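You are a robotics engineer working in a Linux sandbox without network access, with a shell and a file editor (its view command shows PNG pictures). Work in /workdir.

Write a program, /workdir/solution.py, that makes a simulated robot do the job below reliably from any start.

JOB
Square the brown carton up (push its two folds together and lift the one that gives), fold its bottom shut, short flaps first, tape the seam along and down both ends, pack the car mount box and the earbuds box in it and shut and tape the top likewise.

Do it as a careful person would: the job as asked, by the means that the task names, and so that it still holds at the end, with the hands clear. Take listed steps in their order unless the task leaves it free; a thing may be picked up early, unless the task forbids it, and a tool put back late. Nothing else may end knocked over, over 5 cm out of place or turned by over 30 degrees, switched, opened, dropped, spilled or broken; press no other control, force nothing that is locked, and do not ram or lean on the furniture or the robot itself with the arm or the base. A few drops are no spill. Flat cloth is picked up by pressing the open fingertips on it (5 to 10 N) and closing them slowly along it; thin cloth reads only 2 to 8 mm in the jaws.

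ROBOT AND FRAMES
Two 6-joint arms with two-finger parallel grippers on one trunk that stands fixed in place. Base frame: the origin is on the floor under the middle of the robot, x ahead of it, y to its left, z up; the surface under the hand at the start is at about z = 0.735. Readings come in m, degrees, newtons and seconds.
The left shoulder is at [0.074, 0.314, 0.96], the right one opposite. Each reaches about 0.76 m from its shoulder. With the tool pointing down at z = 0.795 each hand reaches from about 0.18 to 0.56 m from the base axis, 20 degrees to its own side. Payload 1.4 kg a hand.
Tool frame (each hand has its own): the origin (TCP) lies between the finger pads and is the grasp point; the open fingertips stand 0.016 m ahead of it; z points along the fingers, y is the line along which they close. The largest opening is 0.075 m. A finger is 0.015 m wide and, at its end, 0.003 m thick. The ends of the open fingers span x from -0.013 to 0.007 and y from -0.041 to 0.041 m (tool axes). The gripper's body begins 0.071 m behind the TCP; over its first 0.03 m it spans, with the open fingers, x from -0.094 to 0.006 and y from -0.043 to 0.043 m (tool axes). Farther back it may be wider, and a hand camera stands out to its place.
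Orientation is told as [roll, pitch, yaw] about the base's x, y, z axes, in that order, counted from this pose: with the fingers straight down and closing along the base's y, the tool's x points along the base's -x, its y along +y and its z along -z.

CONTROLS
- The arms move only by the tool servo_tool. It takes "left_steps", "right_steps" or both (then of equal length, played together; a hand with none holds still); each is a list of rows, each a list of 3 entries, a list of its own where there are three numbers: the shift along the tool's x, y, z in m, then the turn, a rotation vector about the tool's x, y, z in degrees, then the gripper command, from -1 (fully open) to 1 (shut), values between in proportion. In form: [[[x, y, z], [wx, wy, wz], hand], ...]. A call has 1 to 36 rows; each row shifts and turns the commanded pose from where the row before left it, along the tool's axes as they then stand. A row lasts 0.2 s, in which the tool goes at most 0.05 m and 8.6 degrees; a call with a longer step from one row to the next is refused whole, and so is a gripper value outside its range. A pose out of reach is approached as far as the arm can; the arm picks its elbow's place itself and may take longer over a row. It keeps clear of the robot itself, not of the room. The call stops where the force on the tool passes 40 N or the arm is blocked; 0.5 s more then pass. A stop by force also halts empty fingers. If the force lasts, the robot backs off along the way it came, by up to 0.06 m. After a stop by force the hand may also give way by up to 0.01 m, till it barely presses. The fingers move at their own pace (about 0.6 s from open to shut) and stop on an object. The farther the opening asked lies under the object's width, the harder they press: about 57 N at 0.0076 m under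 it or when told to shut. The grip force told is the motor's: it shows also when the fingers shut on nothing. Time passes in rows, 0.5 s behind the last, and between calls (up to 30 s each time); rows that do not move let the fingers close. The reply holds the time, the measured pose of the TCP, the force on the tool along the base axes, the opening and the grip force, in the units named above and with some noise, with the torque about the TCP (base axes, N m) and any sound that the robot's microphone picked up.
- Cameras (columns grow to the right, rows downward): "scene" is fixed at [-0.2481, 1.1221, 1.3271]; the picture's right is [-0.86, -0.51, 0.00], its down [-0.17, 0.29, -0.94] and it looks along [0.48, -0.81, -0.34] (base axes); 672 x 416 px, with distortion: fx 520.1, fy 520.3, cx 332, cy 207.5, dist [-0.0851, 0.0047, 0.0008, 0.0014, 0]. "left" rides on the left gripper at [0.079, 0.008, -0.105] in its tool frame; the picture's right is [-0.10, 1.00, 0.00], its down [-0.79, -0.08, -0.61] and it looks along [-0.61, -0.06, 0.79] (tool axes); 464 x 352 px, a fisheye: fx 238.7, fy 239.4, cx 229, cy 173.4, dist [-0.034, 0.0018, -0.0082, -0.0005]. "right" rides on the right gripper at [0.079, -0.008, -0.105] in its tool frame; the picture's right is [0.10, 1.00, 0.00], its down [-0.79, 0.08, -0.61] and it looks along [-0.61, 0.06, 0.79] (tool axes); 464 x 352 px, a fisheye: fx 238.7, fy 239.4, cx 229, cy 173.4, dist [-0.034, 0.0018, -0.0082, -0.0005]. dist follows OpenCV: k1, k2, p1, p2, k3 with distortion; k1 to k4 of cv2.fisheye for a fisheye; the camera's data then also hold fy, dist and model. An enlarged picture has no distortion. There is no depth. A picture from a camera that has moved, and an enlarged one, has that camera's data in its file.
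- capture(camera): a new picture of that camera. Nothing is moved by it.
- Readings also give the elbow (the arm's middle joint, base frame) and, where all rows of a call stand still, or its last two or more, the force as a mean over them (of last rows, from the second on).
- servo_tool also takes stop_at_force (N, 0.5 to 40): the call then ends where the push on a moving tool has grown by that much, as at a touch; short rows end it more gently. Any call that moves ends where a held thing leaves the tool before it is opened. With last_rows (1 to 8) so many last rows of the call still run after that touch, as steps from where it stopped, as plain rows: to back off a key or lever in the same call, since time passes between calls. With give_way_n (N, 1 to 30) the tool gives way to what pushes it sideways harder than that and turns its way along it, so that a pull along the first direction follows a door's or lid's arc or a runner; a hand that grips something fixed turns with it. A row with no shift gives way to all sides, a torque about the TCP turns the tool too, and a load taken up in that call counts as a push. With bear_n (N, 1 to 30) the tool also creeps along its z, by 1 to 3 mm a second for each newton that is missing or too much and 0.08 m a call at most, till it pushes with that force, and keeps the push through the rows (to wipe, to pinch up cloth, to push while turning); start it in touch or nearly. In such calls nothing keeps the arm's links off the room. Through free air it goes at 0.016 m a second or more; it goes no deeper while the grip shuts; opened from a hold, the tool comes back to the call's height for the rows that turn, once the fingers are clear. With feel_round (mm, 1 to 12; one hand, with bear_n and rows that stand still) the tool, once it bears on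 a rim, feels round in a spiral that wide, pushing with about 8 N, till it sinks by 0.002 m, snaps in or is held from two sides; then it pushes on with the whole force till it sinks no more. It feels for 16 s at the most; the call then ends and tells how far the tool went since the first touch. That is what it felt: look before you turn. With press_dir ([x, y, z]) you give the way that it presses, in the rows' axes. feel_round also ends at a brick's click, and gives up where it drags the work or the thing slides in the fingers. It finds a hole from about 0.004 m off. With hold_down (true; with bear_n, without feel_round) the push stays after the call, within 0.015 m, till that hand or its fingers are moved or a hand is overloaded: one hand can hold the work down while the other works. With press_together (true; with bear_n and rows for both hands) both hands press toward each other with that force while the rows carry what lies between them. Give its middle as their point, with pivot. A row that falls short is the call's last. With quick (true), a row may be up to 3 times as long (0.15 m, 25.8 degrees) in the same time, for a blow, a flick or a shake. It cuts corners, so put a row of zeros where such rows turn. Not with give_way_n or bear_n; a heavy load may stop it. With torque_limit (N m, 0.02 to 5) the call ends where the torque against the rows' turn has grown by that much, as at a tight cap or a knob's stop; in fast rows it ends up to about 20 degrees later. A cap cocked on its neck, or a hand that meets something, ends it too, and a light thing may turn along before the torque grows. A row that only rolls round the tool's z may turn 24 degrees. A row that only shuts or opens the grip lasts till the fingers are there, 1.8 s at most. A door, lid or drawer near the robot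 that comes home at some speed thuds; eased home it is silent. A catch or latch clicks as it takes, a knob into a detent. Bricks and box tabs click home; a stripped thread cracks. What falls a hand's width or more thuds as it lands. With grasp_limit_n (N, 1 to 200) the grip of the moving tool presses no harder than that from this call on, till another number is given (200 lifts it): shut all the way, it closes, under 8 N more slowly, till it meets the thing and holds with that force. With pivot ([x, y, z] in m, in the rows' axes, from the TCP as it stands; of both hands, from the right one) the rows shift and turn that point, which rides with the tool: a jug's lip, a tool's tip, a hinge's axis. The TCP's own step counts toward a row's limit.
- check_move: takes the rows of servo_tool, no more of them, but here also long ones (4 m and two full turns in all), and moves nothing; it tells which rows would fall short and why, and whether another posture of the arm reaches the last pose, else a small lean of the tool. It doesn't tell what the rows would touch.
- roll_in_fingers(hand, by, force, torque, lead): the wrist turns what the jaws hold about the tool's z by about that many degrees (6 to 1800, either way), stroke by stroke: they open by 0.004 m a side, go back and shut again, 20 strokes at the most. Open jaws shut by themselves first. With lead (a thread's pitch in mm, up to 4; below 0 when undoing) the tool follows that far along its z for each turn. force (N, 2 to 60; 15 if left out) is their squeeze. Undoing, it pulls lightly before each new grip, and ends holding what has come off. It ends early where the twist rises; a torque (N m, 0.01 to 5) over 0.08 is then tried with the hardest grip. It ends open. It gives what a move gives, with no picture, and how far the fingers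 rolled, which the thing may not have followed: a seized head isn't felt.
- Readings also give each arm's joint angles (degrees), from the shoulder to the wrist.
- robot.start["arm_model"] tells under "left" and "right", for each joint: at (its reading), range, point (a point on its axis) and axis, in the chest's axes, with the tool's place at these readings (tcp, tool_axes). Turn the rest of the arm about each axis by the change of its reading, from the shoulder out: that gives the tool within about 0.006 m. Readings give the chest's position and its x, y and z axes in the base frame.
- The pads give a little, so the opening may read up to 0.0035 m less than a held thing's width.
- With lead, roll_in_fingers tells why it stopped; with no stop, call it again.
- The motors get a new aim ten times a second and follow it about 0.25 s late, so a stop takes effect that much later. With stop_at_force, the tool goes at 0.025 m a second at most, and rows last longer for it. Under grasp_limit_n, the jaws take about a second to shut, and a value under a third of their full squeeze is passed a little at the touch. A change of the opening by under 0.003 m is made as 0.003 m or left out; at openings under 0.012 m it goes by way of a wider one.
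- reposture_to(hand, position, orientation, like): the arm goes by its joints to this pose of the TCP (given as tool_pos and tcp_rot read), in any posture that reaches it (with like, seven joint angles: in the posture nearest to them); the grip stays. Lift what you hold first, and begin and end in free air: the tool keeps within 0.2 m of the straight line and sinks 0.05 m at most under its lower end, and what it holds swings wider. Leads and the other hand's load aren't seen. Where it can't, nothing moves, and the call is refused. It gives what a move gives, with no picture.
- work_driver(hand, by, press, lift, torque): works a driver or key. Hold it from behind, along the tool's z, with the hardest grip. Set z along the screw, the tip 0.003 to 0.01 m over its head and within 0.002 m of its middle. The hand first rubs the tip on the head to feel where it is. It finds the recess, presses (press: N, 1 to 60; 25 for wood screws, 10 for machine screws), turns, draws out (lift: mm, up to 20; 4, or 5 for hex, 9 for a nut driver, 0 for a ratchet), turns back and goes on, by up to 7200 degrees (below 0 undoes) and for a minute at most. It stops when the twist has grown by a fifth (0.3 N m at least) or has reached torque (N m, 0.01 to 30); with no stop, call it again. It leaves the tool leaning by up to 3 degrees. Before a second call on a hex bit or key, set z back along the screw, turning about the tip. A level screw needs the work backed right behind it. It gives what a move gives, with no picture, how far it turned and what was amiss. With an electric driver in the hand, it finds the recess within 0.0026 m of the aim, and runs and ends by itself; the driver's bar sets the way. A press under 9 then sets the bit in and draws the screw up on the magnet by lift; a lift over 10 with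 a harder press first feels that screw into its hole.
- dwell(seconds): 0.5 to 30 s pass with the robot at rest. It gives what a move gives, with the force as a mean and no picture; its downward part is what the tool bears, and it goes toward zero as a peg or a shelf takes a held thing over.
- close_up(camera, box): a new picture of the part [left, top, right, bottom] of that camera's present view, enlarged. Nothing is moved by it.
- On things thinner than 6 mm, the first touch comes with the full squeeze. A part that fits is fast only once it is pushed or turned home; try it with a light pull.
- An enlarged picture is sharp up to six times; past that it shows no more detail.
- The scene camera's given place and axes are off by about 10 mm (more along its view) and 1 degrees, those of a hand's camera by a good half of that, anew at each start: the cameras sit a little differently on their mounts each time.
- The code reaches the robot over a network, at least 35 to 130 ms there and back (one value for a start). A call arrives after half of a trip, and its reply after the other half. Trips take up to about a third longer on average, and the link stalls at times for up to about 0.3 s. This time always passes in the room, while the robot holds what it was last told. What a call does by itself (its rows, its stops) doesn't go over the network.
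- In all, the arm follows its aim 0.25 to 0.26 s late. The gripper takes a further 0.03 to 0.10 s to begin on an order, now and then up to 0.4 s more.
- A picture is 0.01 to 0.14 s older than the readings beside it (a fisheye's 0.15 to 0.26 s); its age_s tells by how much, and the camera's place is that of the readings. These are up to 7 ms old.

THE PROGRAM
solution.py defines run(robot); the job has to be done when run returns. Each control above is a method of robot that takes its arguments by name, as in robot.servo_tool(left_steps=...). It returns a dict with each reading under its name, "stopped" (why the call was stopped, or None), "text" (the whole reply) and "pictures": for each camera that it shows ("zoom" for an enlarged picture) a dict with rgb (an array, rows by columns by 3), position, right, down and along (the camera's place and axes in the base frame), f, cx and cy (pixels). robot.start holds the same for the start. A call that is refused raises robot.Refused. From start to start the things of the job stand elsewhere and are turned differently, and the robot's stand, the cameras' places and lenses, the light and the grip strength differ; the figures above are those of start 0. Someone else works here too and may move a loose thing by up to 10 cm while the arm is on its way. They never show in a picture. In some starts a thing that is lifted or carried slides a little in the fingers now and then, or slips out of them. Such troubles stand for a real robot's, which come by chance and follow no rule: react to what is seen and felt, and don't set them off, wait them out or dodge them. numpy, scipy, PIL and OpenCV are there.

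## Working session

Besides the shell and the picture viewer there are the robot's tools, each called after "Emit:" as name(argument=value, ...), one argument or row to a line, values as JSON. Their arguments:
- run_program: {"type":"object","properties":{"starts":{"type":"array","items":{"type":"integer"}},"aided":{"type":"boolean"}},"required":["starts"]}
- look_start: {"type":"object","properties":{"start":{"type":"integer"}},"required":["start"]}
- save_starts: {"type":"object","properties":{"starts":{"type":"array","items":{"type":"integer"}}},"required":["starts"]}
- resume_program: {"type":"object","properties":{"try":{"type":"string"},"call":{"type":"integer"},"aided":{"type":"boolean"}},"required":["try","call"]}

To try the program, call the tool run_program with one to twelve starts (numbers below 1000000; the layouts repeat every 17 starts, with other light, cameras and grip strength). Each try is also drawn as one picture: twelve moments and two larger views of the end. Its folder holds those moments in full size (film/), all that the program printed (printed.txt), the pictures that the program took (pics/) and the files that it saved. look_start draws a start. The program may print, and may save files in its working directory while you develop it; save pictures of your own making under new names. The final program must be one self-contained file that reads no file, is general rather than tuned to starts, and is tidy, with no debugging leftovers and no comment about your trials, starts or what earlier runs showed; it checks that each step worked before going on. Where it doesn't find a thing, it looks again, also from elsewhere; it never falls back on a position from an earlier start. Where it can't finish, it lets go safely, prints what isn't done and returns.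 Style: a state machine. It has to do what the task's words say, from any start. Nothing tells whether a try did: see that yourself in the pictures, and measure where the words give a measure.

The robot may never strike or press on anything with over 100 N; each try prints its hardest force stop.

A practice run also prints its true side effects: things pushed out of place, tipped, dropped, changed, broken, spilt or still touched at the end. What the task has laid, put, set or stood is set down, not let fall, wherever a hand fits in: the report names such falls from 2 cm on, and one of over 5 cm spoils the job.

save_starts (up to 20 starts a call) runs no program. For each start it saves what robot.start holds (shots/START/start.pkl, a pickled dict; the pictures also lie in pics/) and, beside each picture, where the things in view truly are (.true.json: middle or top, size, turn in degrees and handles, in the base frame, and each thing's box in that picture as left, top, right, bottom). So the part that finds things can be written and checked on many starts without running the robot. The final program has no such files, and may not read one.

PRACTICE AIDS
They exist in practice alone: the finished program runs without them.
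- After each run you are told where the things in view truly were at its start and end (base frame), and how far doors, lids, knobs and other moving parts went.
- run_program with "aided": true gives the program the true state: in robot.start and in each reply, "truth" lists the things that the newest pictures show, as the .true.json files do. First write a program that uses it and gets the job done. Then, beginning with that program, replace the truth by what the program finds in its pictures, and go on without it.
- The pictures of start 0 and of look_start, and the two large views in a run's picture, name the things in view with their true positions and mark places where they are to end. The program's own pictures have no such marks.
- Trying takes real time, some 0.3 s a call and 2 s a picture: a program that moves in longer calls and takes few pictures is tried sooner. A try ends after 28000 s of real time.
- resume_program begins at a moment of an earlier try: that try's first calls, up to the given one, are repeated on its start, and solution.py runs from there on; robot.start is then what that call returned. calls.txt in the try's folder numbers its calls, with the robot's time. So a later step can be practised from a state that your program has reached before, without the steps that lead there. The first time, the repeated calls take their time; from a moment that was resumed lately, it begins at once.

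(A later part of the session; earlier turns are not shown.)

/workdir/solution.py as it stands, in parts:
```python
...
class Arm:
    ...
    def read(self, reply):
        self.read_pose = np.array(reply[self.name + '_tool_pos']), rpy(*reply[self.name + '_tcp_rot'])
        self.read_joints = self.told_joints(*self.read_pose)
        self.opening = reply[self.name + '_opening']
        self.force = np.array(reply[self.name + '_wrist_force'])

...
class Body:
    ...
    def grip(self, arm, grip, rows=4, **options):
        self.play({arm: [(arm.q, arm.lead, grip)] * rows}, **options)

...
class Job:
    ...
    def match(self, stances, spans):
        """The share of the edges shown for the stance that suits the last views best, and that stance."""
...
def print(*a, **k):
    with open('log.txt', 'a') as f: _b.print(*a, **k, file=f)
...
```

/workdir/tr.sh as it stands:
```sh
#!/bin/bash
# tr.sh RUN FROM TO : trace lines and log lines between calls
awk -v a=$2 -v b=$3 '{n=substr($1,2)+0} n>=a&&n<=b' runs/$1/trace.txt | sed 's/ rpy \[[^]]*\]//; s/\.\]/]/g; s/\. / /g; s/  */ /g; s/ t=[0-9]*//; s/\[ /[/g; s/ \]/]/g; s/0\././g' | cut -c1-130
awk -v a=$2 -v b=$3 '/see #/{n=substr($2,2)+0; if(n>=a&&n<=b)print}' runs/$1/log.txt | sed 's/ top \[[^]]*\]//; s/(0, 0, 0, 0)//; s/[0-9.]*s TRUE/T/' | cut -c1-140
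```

```bash
cd /workdir && grep -h TEXT runs/108_*/log.txt | cut -c1-250; ./tr.sh 108_start47 308 314; ./tr.sh 108_start43 354 362; grep -A12 "== pack t=.* call 353" runs/108_start43/log.txt | cut -c1-140; ls runs/108_start38/film/
```

```text
TEXT 1001.9 ["right hand out of reach, approached as far as the arm can: row 1 (row 1: the arm can't take that pose from this posture; short by 0.0 m and 3.0 degrees)"]
TEXT 1172.3 ["right hand out of reach, approached as far as the arm can: row 1 (row 1: the arm can't take that pose from this posture; short by 0.0 m and 5.0 degrees)"]
TEXT 545.9 ["right hand out of reach, approached as far as the arm can: row 1 (row 1: the arm can't take that pose from this posture; short by 0.0 m and 4.0 degrees)"]
#308 tip_up:1541 l n=11 p [.328 .302 .974] err [-1 1 -1] rot [-0 -0 0] F [3 -0 2] o .075 L2/1
#308 tip_up:1541 r n=11 p [.296 -.004 .976] err [-2 -1 -3] rot [-0 0 -0] F [2 2 -0] o .075 L6/0
#309 tip_up:1542 r n=3 p [.295 -.003 .907] err [-3 -0 -2] rot [0 -0 -0] F [0 -2 2] o .075 L3/1
#310 tip_up:1543 r n=5 p [.345 .027 .908] err [-2 1 -1] rot [0 -0 0] F [-1 -2 -1] o .075 L11/0
#311 tip_up:1544 r n=5 p [.348 .032 .922] err [2 6 13] rot [2 -2 1] F [0 -0 -0] o .003 L4/1
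#312 tip_up:1545 r n=18 p [.487 .009 .931] err [8 4 11] rot [1 -3 0] F [-6 -2 1] o .003 L17/3
#313 tip_up:1548 r n=3 p [.487 .01 .932] err [8 5 13] rot [1 -3 0] F [-1 0 0] o .021 L18/4
#314 lift_clear:1896 l n=1 p [.328 .304 .957] err [-0 1 -0] rot [-0 0 0] F [3 0 1] o .075 L2/0
#354 rest:1344 l n=9 p [.335 .301 .976] err [2 0 1] rot [0 -0 -0] F [-0 -1 0] o .075 L8/1
#354 rest:1344 r n=9 p [.328 -.303 .975] err [-4 -2 -0] rot [0 -0 0] F [2 0 1] o .075 L2/1
#355 approach:1173 l n=5 p [.479 .259 .859] err [-1 1 2] rot [0 0 -0] F [-8 1 -0] o .075 L5/0
#357 approach:1173 l n=2 p [.481 .259 .816] err [-1 1 -1] rot [0 -0 -0] F [3 0 1] o .075 L8/1
#359 approach:1173 l n=1 p [.478 .259 .783] err [-1 1 -2] rot [0 0 -0] F [1 0 2] o .075 L7/0
#361 pick:1184 l n=4 p [.475 .257 .77] err [-1 2 23] rot [1 0 -0] F [1 2 11] o .075 L32/0
#362 lift_clear:1896 l n=3 p [.477 .257 .774] err [2 -0 4] rot [0 -0 -0] F [3 -0 -2] o .075 L10/1
== pack t=596 call 353
  spot #356 earbuds box 0.46 [  0.502   0.258 179.   ] ([0.503, 0.254, 0.757], -91.0)
  spot #358 earbuds box 0.45 [   0.499    0.258 -180.   ] ([0.503, 0.254, 0.757], -91.0)
  spot #360 earbuds box 0.42 [   0.496    0.256 -179.   ] ([0.459, 0.235, 0.757], -91.0)
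TROUBLE t=604 call 361 the left hand is held up
pack: the left hand is held up
  see #371 q=0.87 (0.413 0.022 yaw -90 sh 91 UP (0, 0, 0, 0)) 1.4s TRUE [0.416 0.017 0.793] yaw 91 top [0. 0. 1.] wall 91 {'kb': 90, 'fb': 9
== make_room t=616 call 371
== pack t=616 call 371
  spot #374 earbuds box 0.37 [  0.453   0.237 178.   ] ([0.454, 0.233, 0.757], -91.0)
  spot #377 earbuds box 0.44 [  0.453   0.237 178.   ] ([0.454, 0.233, 0.757], -91.0)
  spot #379 earbuds box 0.44 [  0.451   0.237 179.   ] ([0.454, 0.233, 0.757], -91.0)
  spot #381 earbuds box 0.41 [  0.452   0.238 178.   ] ([0.454, 0.233, 0.757], -91.0)
00_0s.png
01_33s.png
02_69s.png
03_96s.png
04_126s.png
05_229s.png
06_315s.png
07_439s.png
08_543s.png
09_675s.png
10_927s.png
11_1015s.png
```

View /workdir/runs/108_start42/film.png

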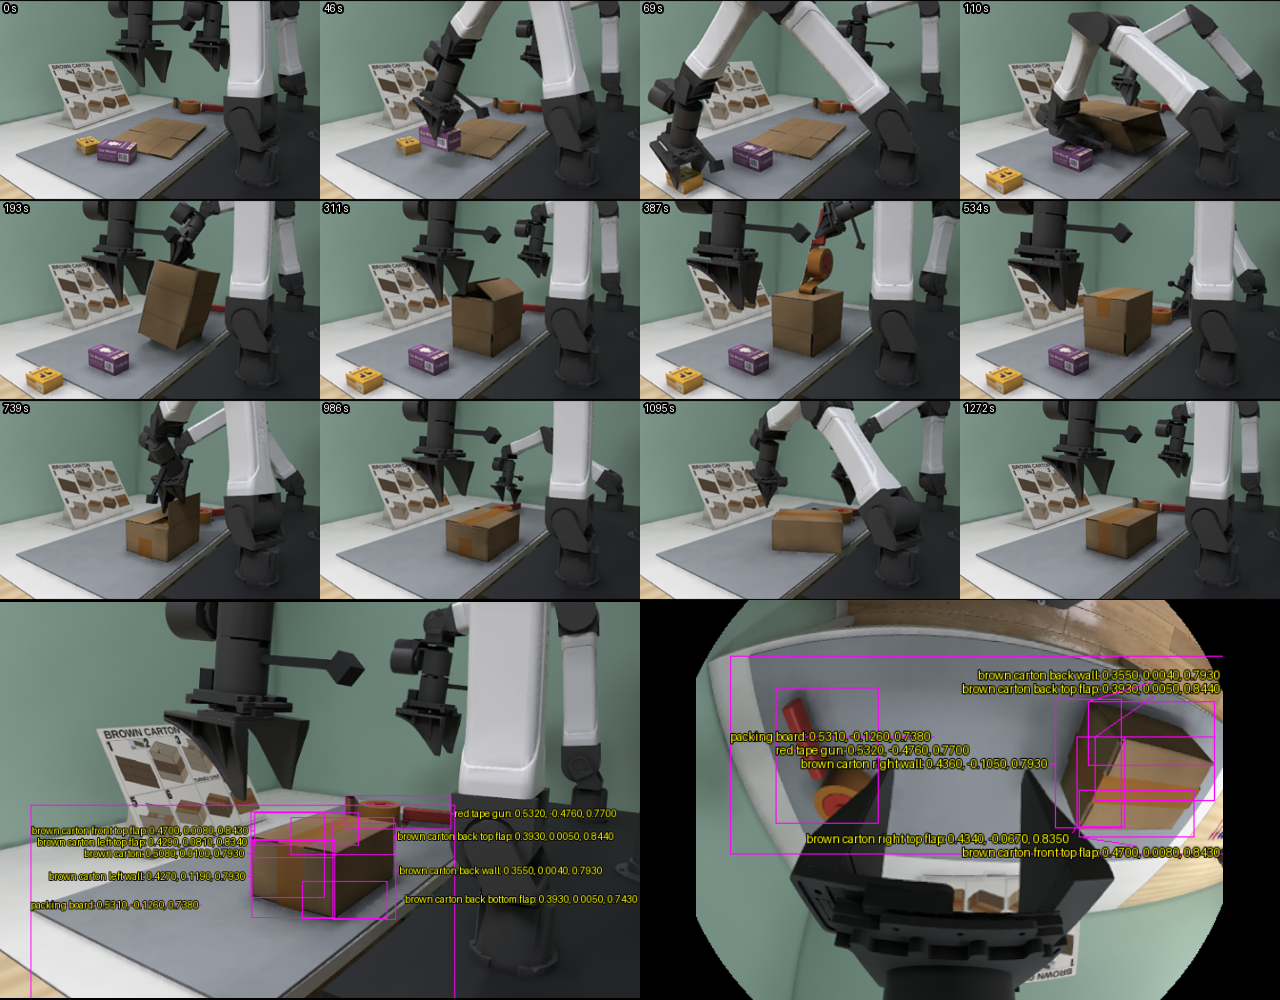

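```bash
cd /workdir && grep -n "body.grip" solution.py | cut -c1-90; python3 - <<'EOF'
import glob,re,collections
src=open('/workdir/solution.py').read().split('\n')
L={i+1 for i,l in enumerate(src) if 'body.grip(' in l}
C=collections.defaultdict(collections.Counter)
for d in glob.glob('/workdir/runs/108_*'):
    bad={int(m) for m in re.findall(r'call (\d+) a pose was out',open(d+'/log.txt').read())}
    for l in open(d+'/trace.txt'):
        m=re.match(r'#(\d+) t=\d+ (\w+):(\d+) .* L(\d+)/(\d+)',l)
        if int(m[3]) in L: C[m[2]+':'+m[3]][(int(m[5]),'BAD' if int(m[1]) in bad else '')]+=1
for k,c in C.items(): print(k,sorted(c.items()))
EOF
grep -B3 -A12 "TEXT 1001.9" runs/108_start42/log.txt | cut -c1-130
```

```text
1185:        self.body.grip(arm, SHUT, 6, grasp_limit_n=30 if name in BOXES else 200)
1187:            self.body.grip(arm, OPEN, grasp_limit_n=200)
1232:        self.body.grip(arm, OPEN, grasp_limit_n=200)
1544:        self.body.grip(arm, SHUT, 5)
1548:        self.body.grip(arm, .45, 3)
1551:        self.body.grip(arm, OPEN, 3)
1576:        self.body.grip(left, SHUT, 5)
1578:        self.body.grip(left, OPEN)
pick:1185 [((0, ''), 86), ((1, ''), 38)]
let_go:1232 [((0, ''), 33), ((1, ''), 74), ((2, ''), 13), ((3, ''), 1), ((5, 'BAD'), 1)]
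tip_up:1544 [((1, ''), 23), ((2, ''), 1)]
tip_up:1548 [((0, ''), 7), ((1, ''), 4), ((2, ''), 2), ((3, ''), 9), ((4, ''), 1), ((4, 'BAD'), 1)]
tip_up:1551 [((0, ''), 15), ((1, ''), 7), ((2, ''), 1)]
true_up:1576 [((0, ''), 12)]
true_up:1578 [((0, ''), 12)]
  spot #495 tape gun 0.41 [ 0.537 -0.455 78.744] ([0.546, -0.456, 0.77], 79.0)
  spot #497 tape gun 0.29 [ 0.54  -0.45  78.879] ([0.546, -0.456, 0.77], 79.0)
  spot #499 tape gun 0.33 [ 0.537 -0.453 78.592] ([0.546, -0.456, 0.77], 79.0)
TEXT 1001.9 ["right hand out of reach, approached as far as the arm can: row 1 (row 1: the arm can't take that pose from this post
tape: a pose was out of reach
  spot #518 tape gun 0.29 [ 0.398 -0.437 56.512] ([0.399, -0.439, 0.77], 55.0)
  spot #518 upside-down tape gun -0.60 [ 0.42 -0.3   0.  ] ([0.399, -0.439, 0.77], 55.0)
  spot #518 tape gun on its roll -0.15 [ 0.401 -0.437 64.671] ([0.399, -0.439, 0.77], 55.0)
  spot #520 tape gun 0.30 [ 0.396 -0.438 56.102] ([0.399, -0.439, 0.77], 55.0)
  spot #520 upside-down tape gun -0.60 [ 0.398 -0.437 56.512] ([0.399, -0.439, 0.77], 55.0)
  spot #520 tape gun on its roll -0.60 [ 0.398 -0.437 56.512] ([0.399, -0.439, 0.77], 55.0)
  spot #522 tape gun 0.35 [ 0.397 -0.438 56.314] ([0.399, -0.439, 0.77], 55.0)
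  spot #524 tape gun 0.37 [ 0.397 -0.435 56.2  ] ([0.399, -0.439, 0.77], 55.0)
  spot #526 tape gun 0.24 [ 0.398 -0.434 55.598] ([0.399, -0.439, 0.77], 55.0)
  spot #537 tape gun 0.40 [ 0.387 -0.44  55.807] ([0.39, -0.442, 0.77], 55.0)
  see #541 q=0.75 (0.415 0.020 yaw -89 sh 86 UP (90, 97, 90, 97)) 4.4s TRUE [0.417 0.024 0.793] yaw 91 top [-0.  0.  1.] wall 90 {
```

```bash
cd /workdir && wc -l p/*.py && cat mk.sh && cat p/10_arm.py
```

```text
    78 p/00_base.py
   281 p/10_arm.py
   352 p/20_see.py
   191 p/30_eyes.py
    55 p/35_carton.py
  1025 p/40_job.py
    91 p/dev.py
  2073 total
#!/bin/bash
# [HALT=0] [X=src/eN.py] mk.sh STOP [run prefix:call ...]   (STOP: state name, "name,2" or none)
cd /workdir; cat p/[0-9]*.py p/dev.py > solution.py
python3 - "$@" >> solution.py <<'P'
import sys,glob,pickle,base64,os,zlib
st=sys.argv[1]; print('STOP =',repr((st.split(',')[0],int(st.split(',')[1])) if ',' in st else st)); print('HALT =',os.environ.get('HALT','1'))
L=[]
for a in sys.argv[2:]:
    r,c=a.split(':'); S=[s for f in glob.glob(f'/workdir/runs/{r}*/states.pkl') for s in pickle.load(open(f,'rb')) if s['call']==int(c)]
    assert S,a; L+=S[-1:]; print(a,S[-1]['state'],S[-1]['time'],file=sys.stderr)
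print('import zlib; STATES = pickle.loads(zlib.decompress(base64.b64decode(%r)))'%base64.b64encode(zlib.compress(pickle.dumps(L))))
P
cat $X src/r.py >> solution.py; python3 -m py_compile solution.py


# ---------------------------------------------------------------- the arms

JOINT_LOW, JOINT_HIGH = vec(-148, -88, 24, -88, 2, -118), vec(173, 118, 175, 88, 178, 118)
STIFFNESS = vec(80, 80, 80, 10, 10, 10)          # N m / rad
DEAD_BAND = vec(.25, .55, .6, .55, .53, .4)     # degrees of command that friction swallows
LOAD_FRICTION = 0.05                             # and this share of the load's deflection
DROOP = vec(0, .28, .05, -.1, 0, 0)
TIP, WRIST = vec(0, 0, .016), vec(-.044, 0, -.1663)
OPEN, SHUT = -1.0, 1.0
HAND = vec((-.094, -.068, -.06), (-.094, .068, -.06), (.006, -.043, -.07), (.006, .043, -.07),
           (.103, -.022, -.1), (.103, .022, -.1), (.103, 0, -.132), (-.075, 0, -.2), (-.013, 0, -.2))

# A place for the point `at` of the tool, which pushes on the world with `push` when it is there.
Goal = namedtuple('Goal', 'p R grip push at', defaults=(None, ZERO, TIP))


def raised(goal, height):
    return goal._replace(p=goal.p + UP * height, push=ZERO)


def backed(goal, distance):
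    """The goal drawn back along the fingers."""
    return goal._replace(p=goal.p - goal.R[:, 2] * distance, push=ZERO)


def in_turn(*stages):
    """Each arm's route through stages that hold a goal for each arm."""
    return {arm: [stage[arm] for stage in stages] for arm in stages[0]}


class Trouble(Exception):
    """A step did not come out as it should."""


def gap(width):
    """The gripper command for an opening."""
    return float(np.clip(1 - 2 * width / .075, OPEN, SHUT))


class Arm:
    """One soft arm. It plans in true joint angles and adds what load, push and friction take."""

    def __init__(self, name, reply):
        self.name = name
        self.side = 1.0 if name == 'left' else -1.0
        self.shoulder = vec(.06, .3 * self.side, .96)
        self.offset = np.zeros(6)       # true joint angles less those read
        self.shift = ZERO               # the shoulder's true place less the one told
        self.wall = -np.inf             # its y
        self.lag = np.zeros(6)
        self.weight, self.weight_at = 0.0, ZERO
        self.grip = OPEN
        self.read(reply)
        self.resync()

    def chain(self, q):
        """The TCP's pose, and a point on each joint's axis and that axis."""
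        links = ((-self.side * UP, 0, vec(.02, 0, 0)), (Y, 0, vec(0, 0, .264)),
                 (Y, -90, vec(.245, 0, .06)), (Y, -90, vec(0, 0, -.074)),
                 (self.side * X, -90, ZERO), (self.side * UP, 0, WRIST))
        p, R, points, axes = self.shoulder + self.shift, np.eye(3), [], []
        for angle, (axis, zero, link) in zip(q, links):
            points.append(p)
            axes.append(R @ axis)
            R = R @ turn(axis * (angle + zero))
            p = p + R @ link
        return p, R @ TOOL_DOWN, np.array(points), np.array(axes)

    def fk(self, q):
        return self.chain(q)[:2]

    def ik(self, p, R):
        """Joint angles for a pose of the TCP, and the degrees left to the nearest limit."""
        wrist = p + R @ WRIST - self.shoulder - self.shift
        azimuth = atan2(wrist[1], wrist[0])
        local = turn(-UP * azimuth) @ R
        pitch = atan2(-local[0, 2], -local[2, 2])
        roll = np.degrees(np.arcsin(np.clip(local[1, 2], -1, 1)))
        rest = (turn(Y * pitch) @ turn(X * roll)).T @ local @ TOOL_DOWN
        out, up = np.hypot(*wrist[:2]) - .02 + .074 * sin(pitch), wrist[2] + .074 * cos(pitch)
        upper, fore = .264, np.hypot(.245, .06)
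        stretch = (out ** 2 + up ** 2 - upper ** 2 - fore ** 2) / (2 * upper * fore)
        bend = np.degrees(np.arccos(np.clip(stretch, -1, 1)))
        q2 = atan2(out, up) - atan2(fore * sin(bend), upper + fore * cos(bend))
        q3 = bend + atan2(.06, .245)
        q = vec(-self.side * azimuth, q2, q3, wrap(pitch + 180 - q2 - q3), 90 + self.side * roll,
                self.side * atan2(rest[1, 0], rest[0, 0]))
        elbow = bend - 12 if stretch < 1 else -12 - 100 * (stretch - 1)
        return q, min((q - JOINT_LOW).min(), (JOINT_HIGH - q).min(), elbow)

    def joints(self, goal):
        q, margin = self.ik(goal.p - goal.R @ goal.at, goal.R)
        if margin < -14:
            raise Trouble(f'the {self.name} hand does not reach {goal.p.round(2)}')
        return q

    def ease(self, *goals):
        """Degrees left to the joints' limits at the worst of the goals; less near the robot's stand
        and near the wall on its right."""
        margins = []
        for goal in goals:
            p = goal.p - goal.R @ goal.at
            x, _, z = np.maximum(p + HAND @ goal.R.T - (.15, 0, .87), 0).T
            to_wall = (p + goal.R @ WRIST)[1] - .09 - self.wall
            margins += [self.ik(p, goal.R)[1], np.hypot(x, z).min() * 600 - 10, to_wall * 600]
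        return min(margins)

    def posture(self, q, grip=None):
        return Goal(*self.fk(np.array(q, float)), grip, at=ZERO)

    def pointing(self, p, grip=SHUT, push=ZERO, at=TIP):
        """A goal for a fingertip, with the hand leaning as it comes naturally so far from the shoulder."""
        x, y, _ = p - self.shoulder
        return Goal(p, rpy(0, -np.clip((np.hypot(x, y) - .26) * 135, 10, 43 + 100 * np.clip(p[2] - .75, 0, .07)), atan2(y, x)), grip, push, at)

    def above(self, goal, height):
        """The goal raised as nearly so high as the arm can, with the hand tilted if need be."""
        return max((raised(goal, height * share)._replace(R=turn(-Y * tilt) @ goal.R)
                    for share in (1, .6, .3) for tilt in (0, 12, 24)), key=lambda high: min(self.ease(high), 0))

    def against(self, rim, out, force=0, depth=.025):
        """A goal for the shut fingers to push on a wall from outside, `depth` below this point of its rim."""
        x, y, z = rim - self.shoulder
        R = rpy(0, -max(20, 25 + (np.hypot(x, y) - .5) * 210 + z * 100), atan2(y, x))
        overhang = depth * max(0, out @ R[:, 2] / -R[2, 2])
        return Goal(rim + out * (.004 + overhang) - UP * depth, R, SHUT, -out * force)

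    def deflection(self, q, force, at):
        """Degrees by which each joint's command must lead for the point `at` to exert a force."""
        p, R, points, axes = self.chain(q)
        return np.degrees(np.cross(axes, p + R @ at - points) @ force / STIFFNESS)

    def told_joints(self, p, R):
        """The joint readings that go with a pose as the robot tells it."""
        return self.ik(p + self.shift, R)[0]

    def calibrate(self, offset, shift):
        self.q = self.q + offset - self.offset
        self.offset, self.shift = offset, shift

    def read(self, reply):
        self.read_pose = np.array(reply[self.name + '_tool_pos']), rpy(*reply[self.name + '_tcp_rot'])
        self.read_joints = self.told_joints(*self.read_pose)
        self.opening = reply[self.name + '_opening']
        self.force = np.array(reply[self.name + '_wrist_force'])

    def pose(self, at=TIP):
        """Where the point `at` of the tool has got to, and the tool's axes."""
        p, R = self.fk(self.read_joints + self.offset)
        return p + R @ at, R

    def resync(self):
        """After a stop the robot's commanded pose is the measured one."""
        self.command = self.read_pose
        self.q = self.read_joints + self.offset
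        self.lead = np.zeros(6)

    def row(self, q, lead, grip):
        """The servo row to the joint angles q, with `lead` more for a push."""
        self.lag = np.clip(self.lag + (q + lead - self.q - self.lead) / .4, -1, 1)
        self.q, self.lead, self.grip = q, lead, grip
        bent = lead + self.deflection(q, UP * self.weight, self.weight_at)
        aim = q - self.offset - DROOP + bent
        band = DEAD_BAND + LOAD_FRICTION * abs(bent)
        band[1] += .9 * max(0, sin(q[1]))
        aim += self.lag * band
        p, R = self.fk(np.clip(aim, JOINT_LOW + 1.5, JOINT_HIGH - 1.5))
        p0, R0 = self.command
        shift, spin = R0.T @ (p - self.shift - p0), rotvec(R0.T @ R)
        share = 1 / max(1, norm(shift) / .049, norm(spin) / 8.4)
        self.command = p0 + R0 @ shift * share, R0 @ turn(spin * share)
        return [(shift * share).tolist(), (spin * share).tolist(), float(grip)]

    def leg(self, q0, goal, shares, by_joints):
        """Joint angles along a straight line to the goal, in space or in the joints."""
        if by_joints:
            q1 = self.joints(goal)
            return [q0 + (q1 - q0) * s for s in shares]
        p, R = self.fk(q0)
        p, spin = p + R @ goal.at, rotvec(R.T @ goal.R)
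        return [self.joints(goal._replace(p=p + (goal.p - p) * s, R=R @ turn(spin * s)))
                for s in shares]

    def duration(self, q0, lead0, goal, by_joints, speed):
        """Rows that a leg takes at a speed in m/s."""
        poses = [self.fk(q) for q in self.leg(q0, goal, np.linspace(0, 1, 5), by_joints)]
        far = sum(norm(b[0] + b[1] @ goal.at - a[0] - a[1] @ goal.at) for a, b in zip(poses, poses[1:]))
        tcp = sum(norm(b[0] - a[0]) for a, b in zip(poses, poses[1:]))
        spin = sum(norm(rotvec(a[1].T @ b[1])) for a, b in zip(poses, poses[1:]))
        lead = self.deflection(self.joints(goal), goal.push, goal.at)
        return int(np.ceil(max(1, far / speed / .2, tcp / .04, spin / min(7.5, 3 + speed * 40),
                               abs(lead - lead0).max() / 3.5)))


class Body:
    """Both arms, moved together through lists of goals."""

    def __init__(self, robot):
        self.robot = robot
        self.left, self.right = self.arms = Arm('left', robot.start), Arm('right', robot.start)
        self.time, self.sounds = 0.0, ''

    def note(self, reply):
        self.time = reply.get('time_s', self.time)
        self.sounds += str(reply.get('heard', ''))
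        for arm in self.arms:
            if arm.name + '_tool_pos' in reply:
                arm.read(reply)
        return reply

    def play(self, plans, **options):
        """Runs each arm's list of (joints, lead, grip) points."""
        for first in range(0, len(next(iter(plans.values()))), 36):
            steps = {arm: [(arm.row(*point), arm.command) for point in plan[first:first + 36]]
                     for arm, plan in plans.items()}
            reply = self.note(self.robot.servo_tool(
                **{arm.name + '_steps': [row for row, _ in rows] for arm, rows in steps.items()}, **options))
            if reply['stopped']:
                for arm in self.arms:
                    arm.resync()
                raise Trouble(reply['stopped'])
            short = re.search(r'hand out of reach.*?row (\d+)', reply['text'])
            if short:       # that row was the last for both arms
                for arm, rows in steps.items():
                    arm.resync()
                    arm.command = rows[int(short[1]) - 1][1]
                raise Trouble('a pose was out of reach')

    def anchor(self, arm):
        """Makes the robot's commanded pose the one that is on record here."""
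        p, R = arm.command
        self.note(self.robot.reposture_to(hand=arm.name, position=p.tolist(), orientation=angles(R).tolist(),
                                          like=np.insert(arm.told_joints(p, R), 2, 0).tolist()))

    def move(self, routes, speed=.15, by_joints=False, **options):
        """routes: for each arm a goal or a list of them; the arms pass their goals in step."""
        routes = {arm: [route] if isinstance(route, Goal) else route for arm, route in routes.items()}
        plans = {arm: [(arm.q, arm.lead, arm.grip)] for arm in routes}
        for k in range(max(map(len, routes.values()))):
            goals = {arm: route[min(k, len(route) - 1)] for arm, route in routes.items()}
            count = max(arm.duration(*plans[arm][-1][:2], goal, by_joints, speed)
                        for arm, goal in goals.items())
            shares = np.arange(1, count + 1) / count
            for arm, goal in goals.items():
                q0, lead0, grip = plans[arm][-1]
                path = arm.leg(q0, goal, shares, by_joints)
                lead = arm.deflection(path[-1], goal.push, goal.at)
                grip = grip if goal.grip is None else goal.grip
                plans[arm] += [(q, lead0 + (lead - lead0) * s, grip) for q, s in zip(path, shares)]
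        self.play({arm: plan[1:] for arm, plan in plans.items()}, **options)

    def fly(self, routes):
        self.move(routes, .25, by_joints=True)

    def reach(self, routes, speed=.15, by_joints=False):
        """A move in which nothing should be in the way."""
        self.move(routes, speed, by_joints)
        for arm in routes:
            p, R = arm.fk(arm.q)
            if norm(arm.pose()[0] - p - R @ TIP) > .016:
                raise Trouble(f'the {arm.name} hand is held up')

    def insist(self, stages, speed):
        """Goes through stages of goals, and at each pushes harder, level, where the hands fall short."""
        extra = {arm: ZERO for arm in stages[0]}
        for goals in stages:
            for _ in range(3):
                self.move({arm: goal._replace(push=goal.push + extra[arm]) for arm, goal in goals.items()}, speed)
                misses = {arm: level(goal.p - arm.pose(goal.at)[0]) for arm, goal in goals.items()}
                misses = {arm: miss * (miss @ goals[arm].push >= 0) for arm, miss in misses.items()}
                extra = {arm: np.clip(extra[arm] + 150 * miss, -6, 6) for arm, miss in misses.items()}
                if max(map(norm, misses.values())) < .008:
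                    break

    def grip(self, arm, grip, rows=4, **options):
        self.play({arm: [(arm.q, arm.lead, grip)] * rows}, **options)

    def wait(self, seconds):
        self.note(self.robot.dwell(seconds=seconds))
```

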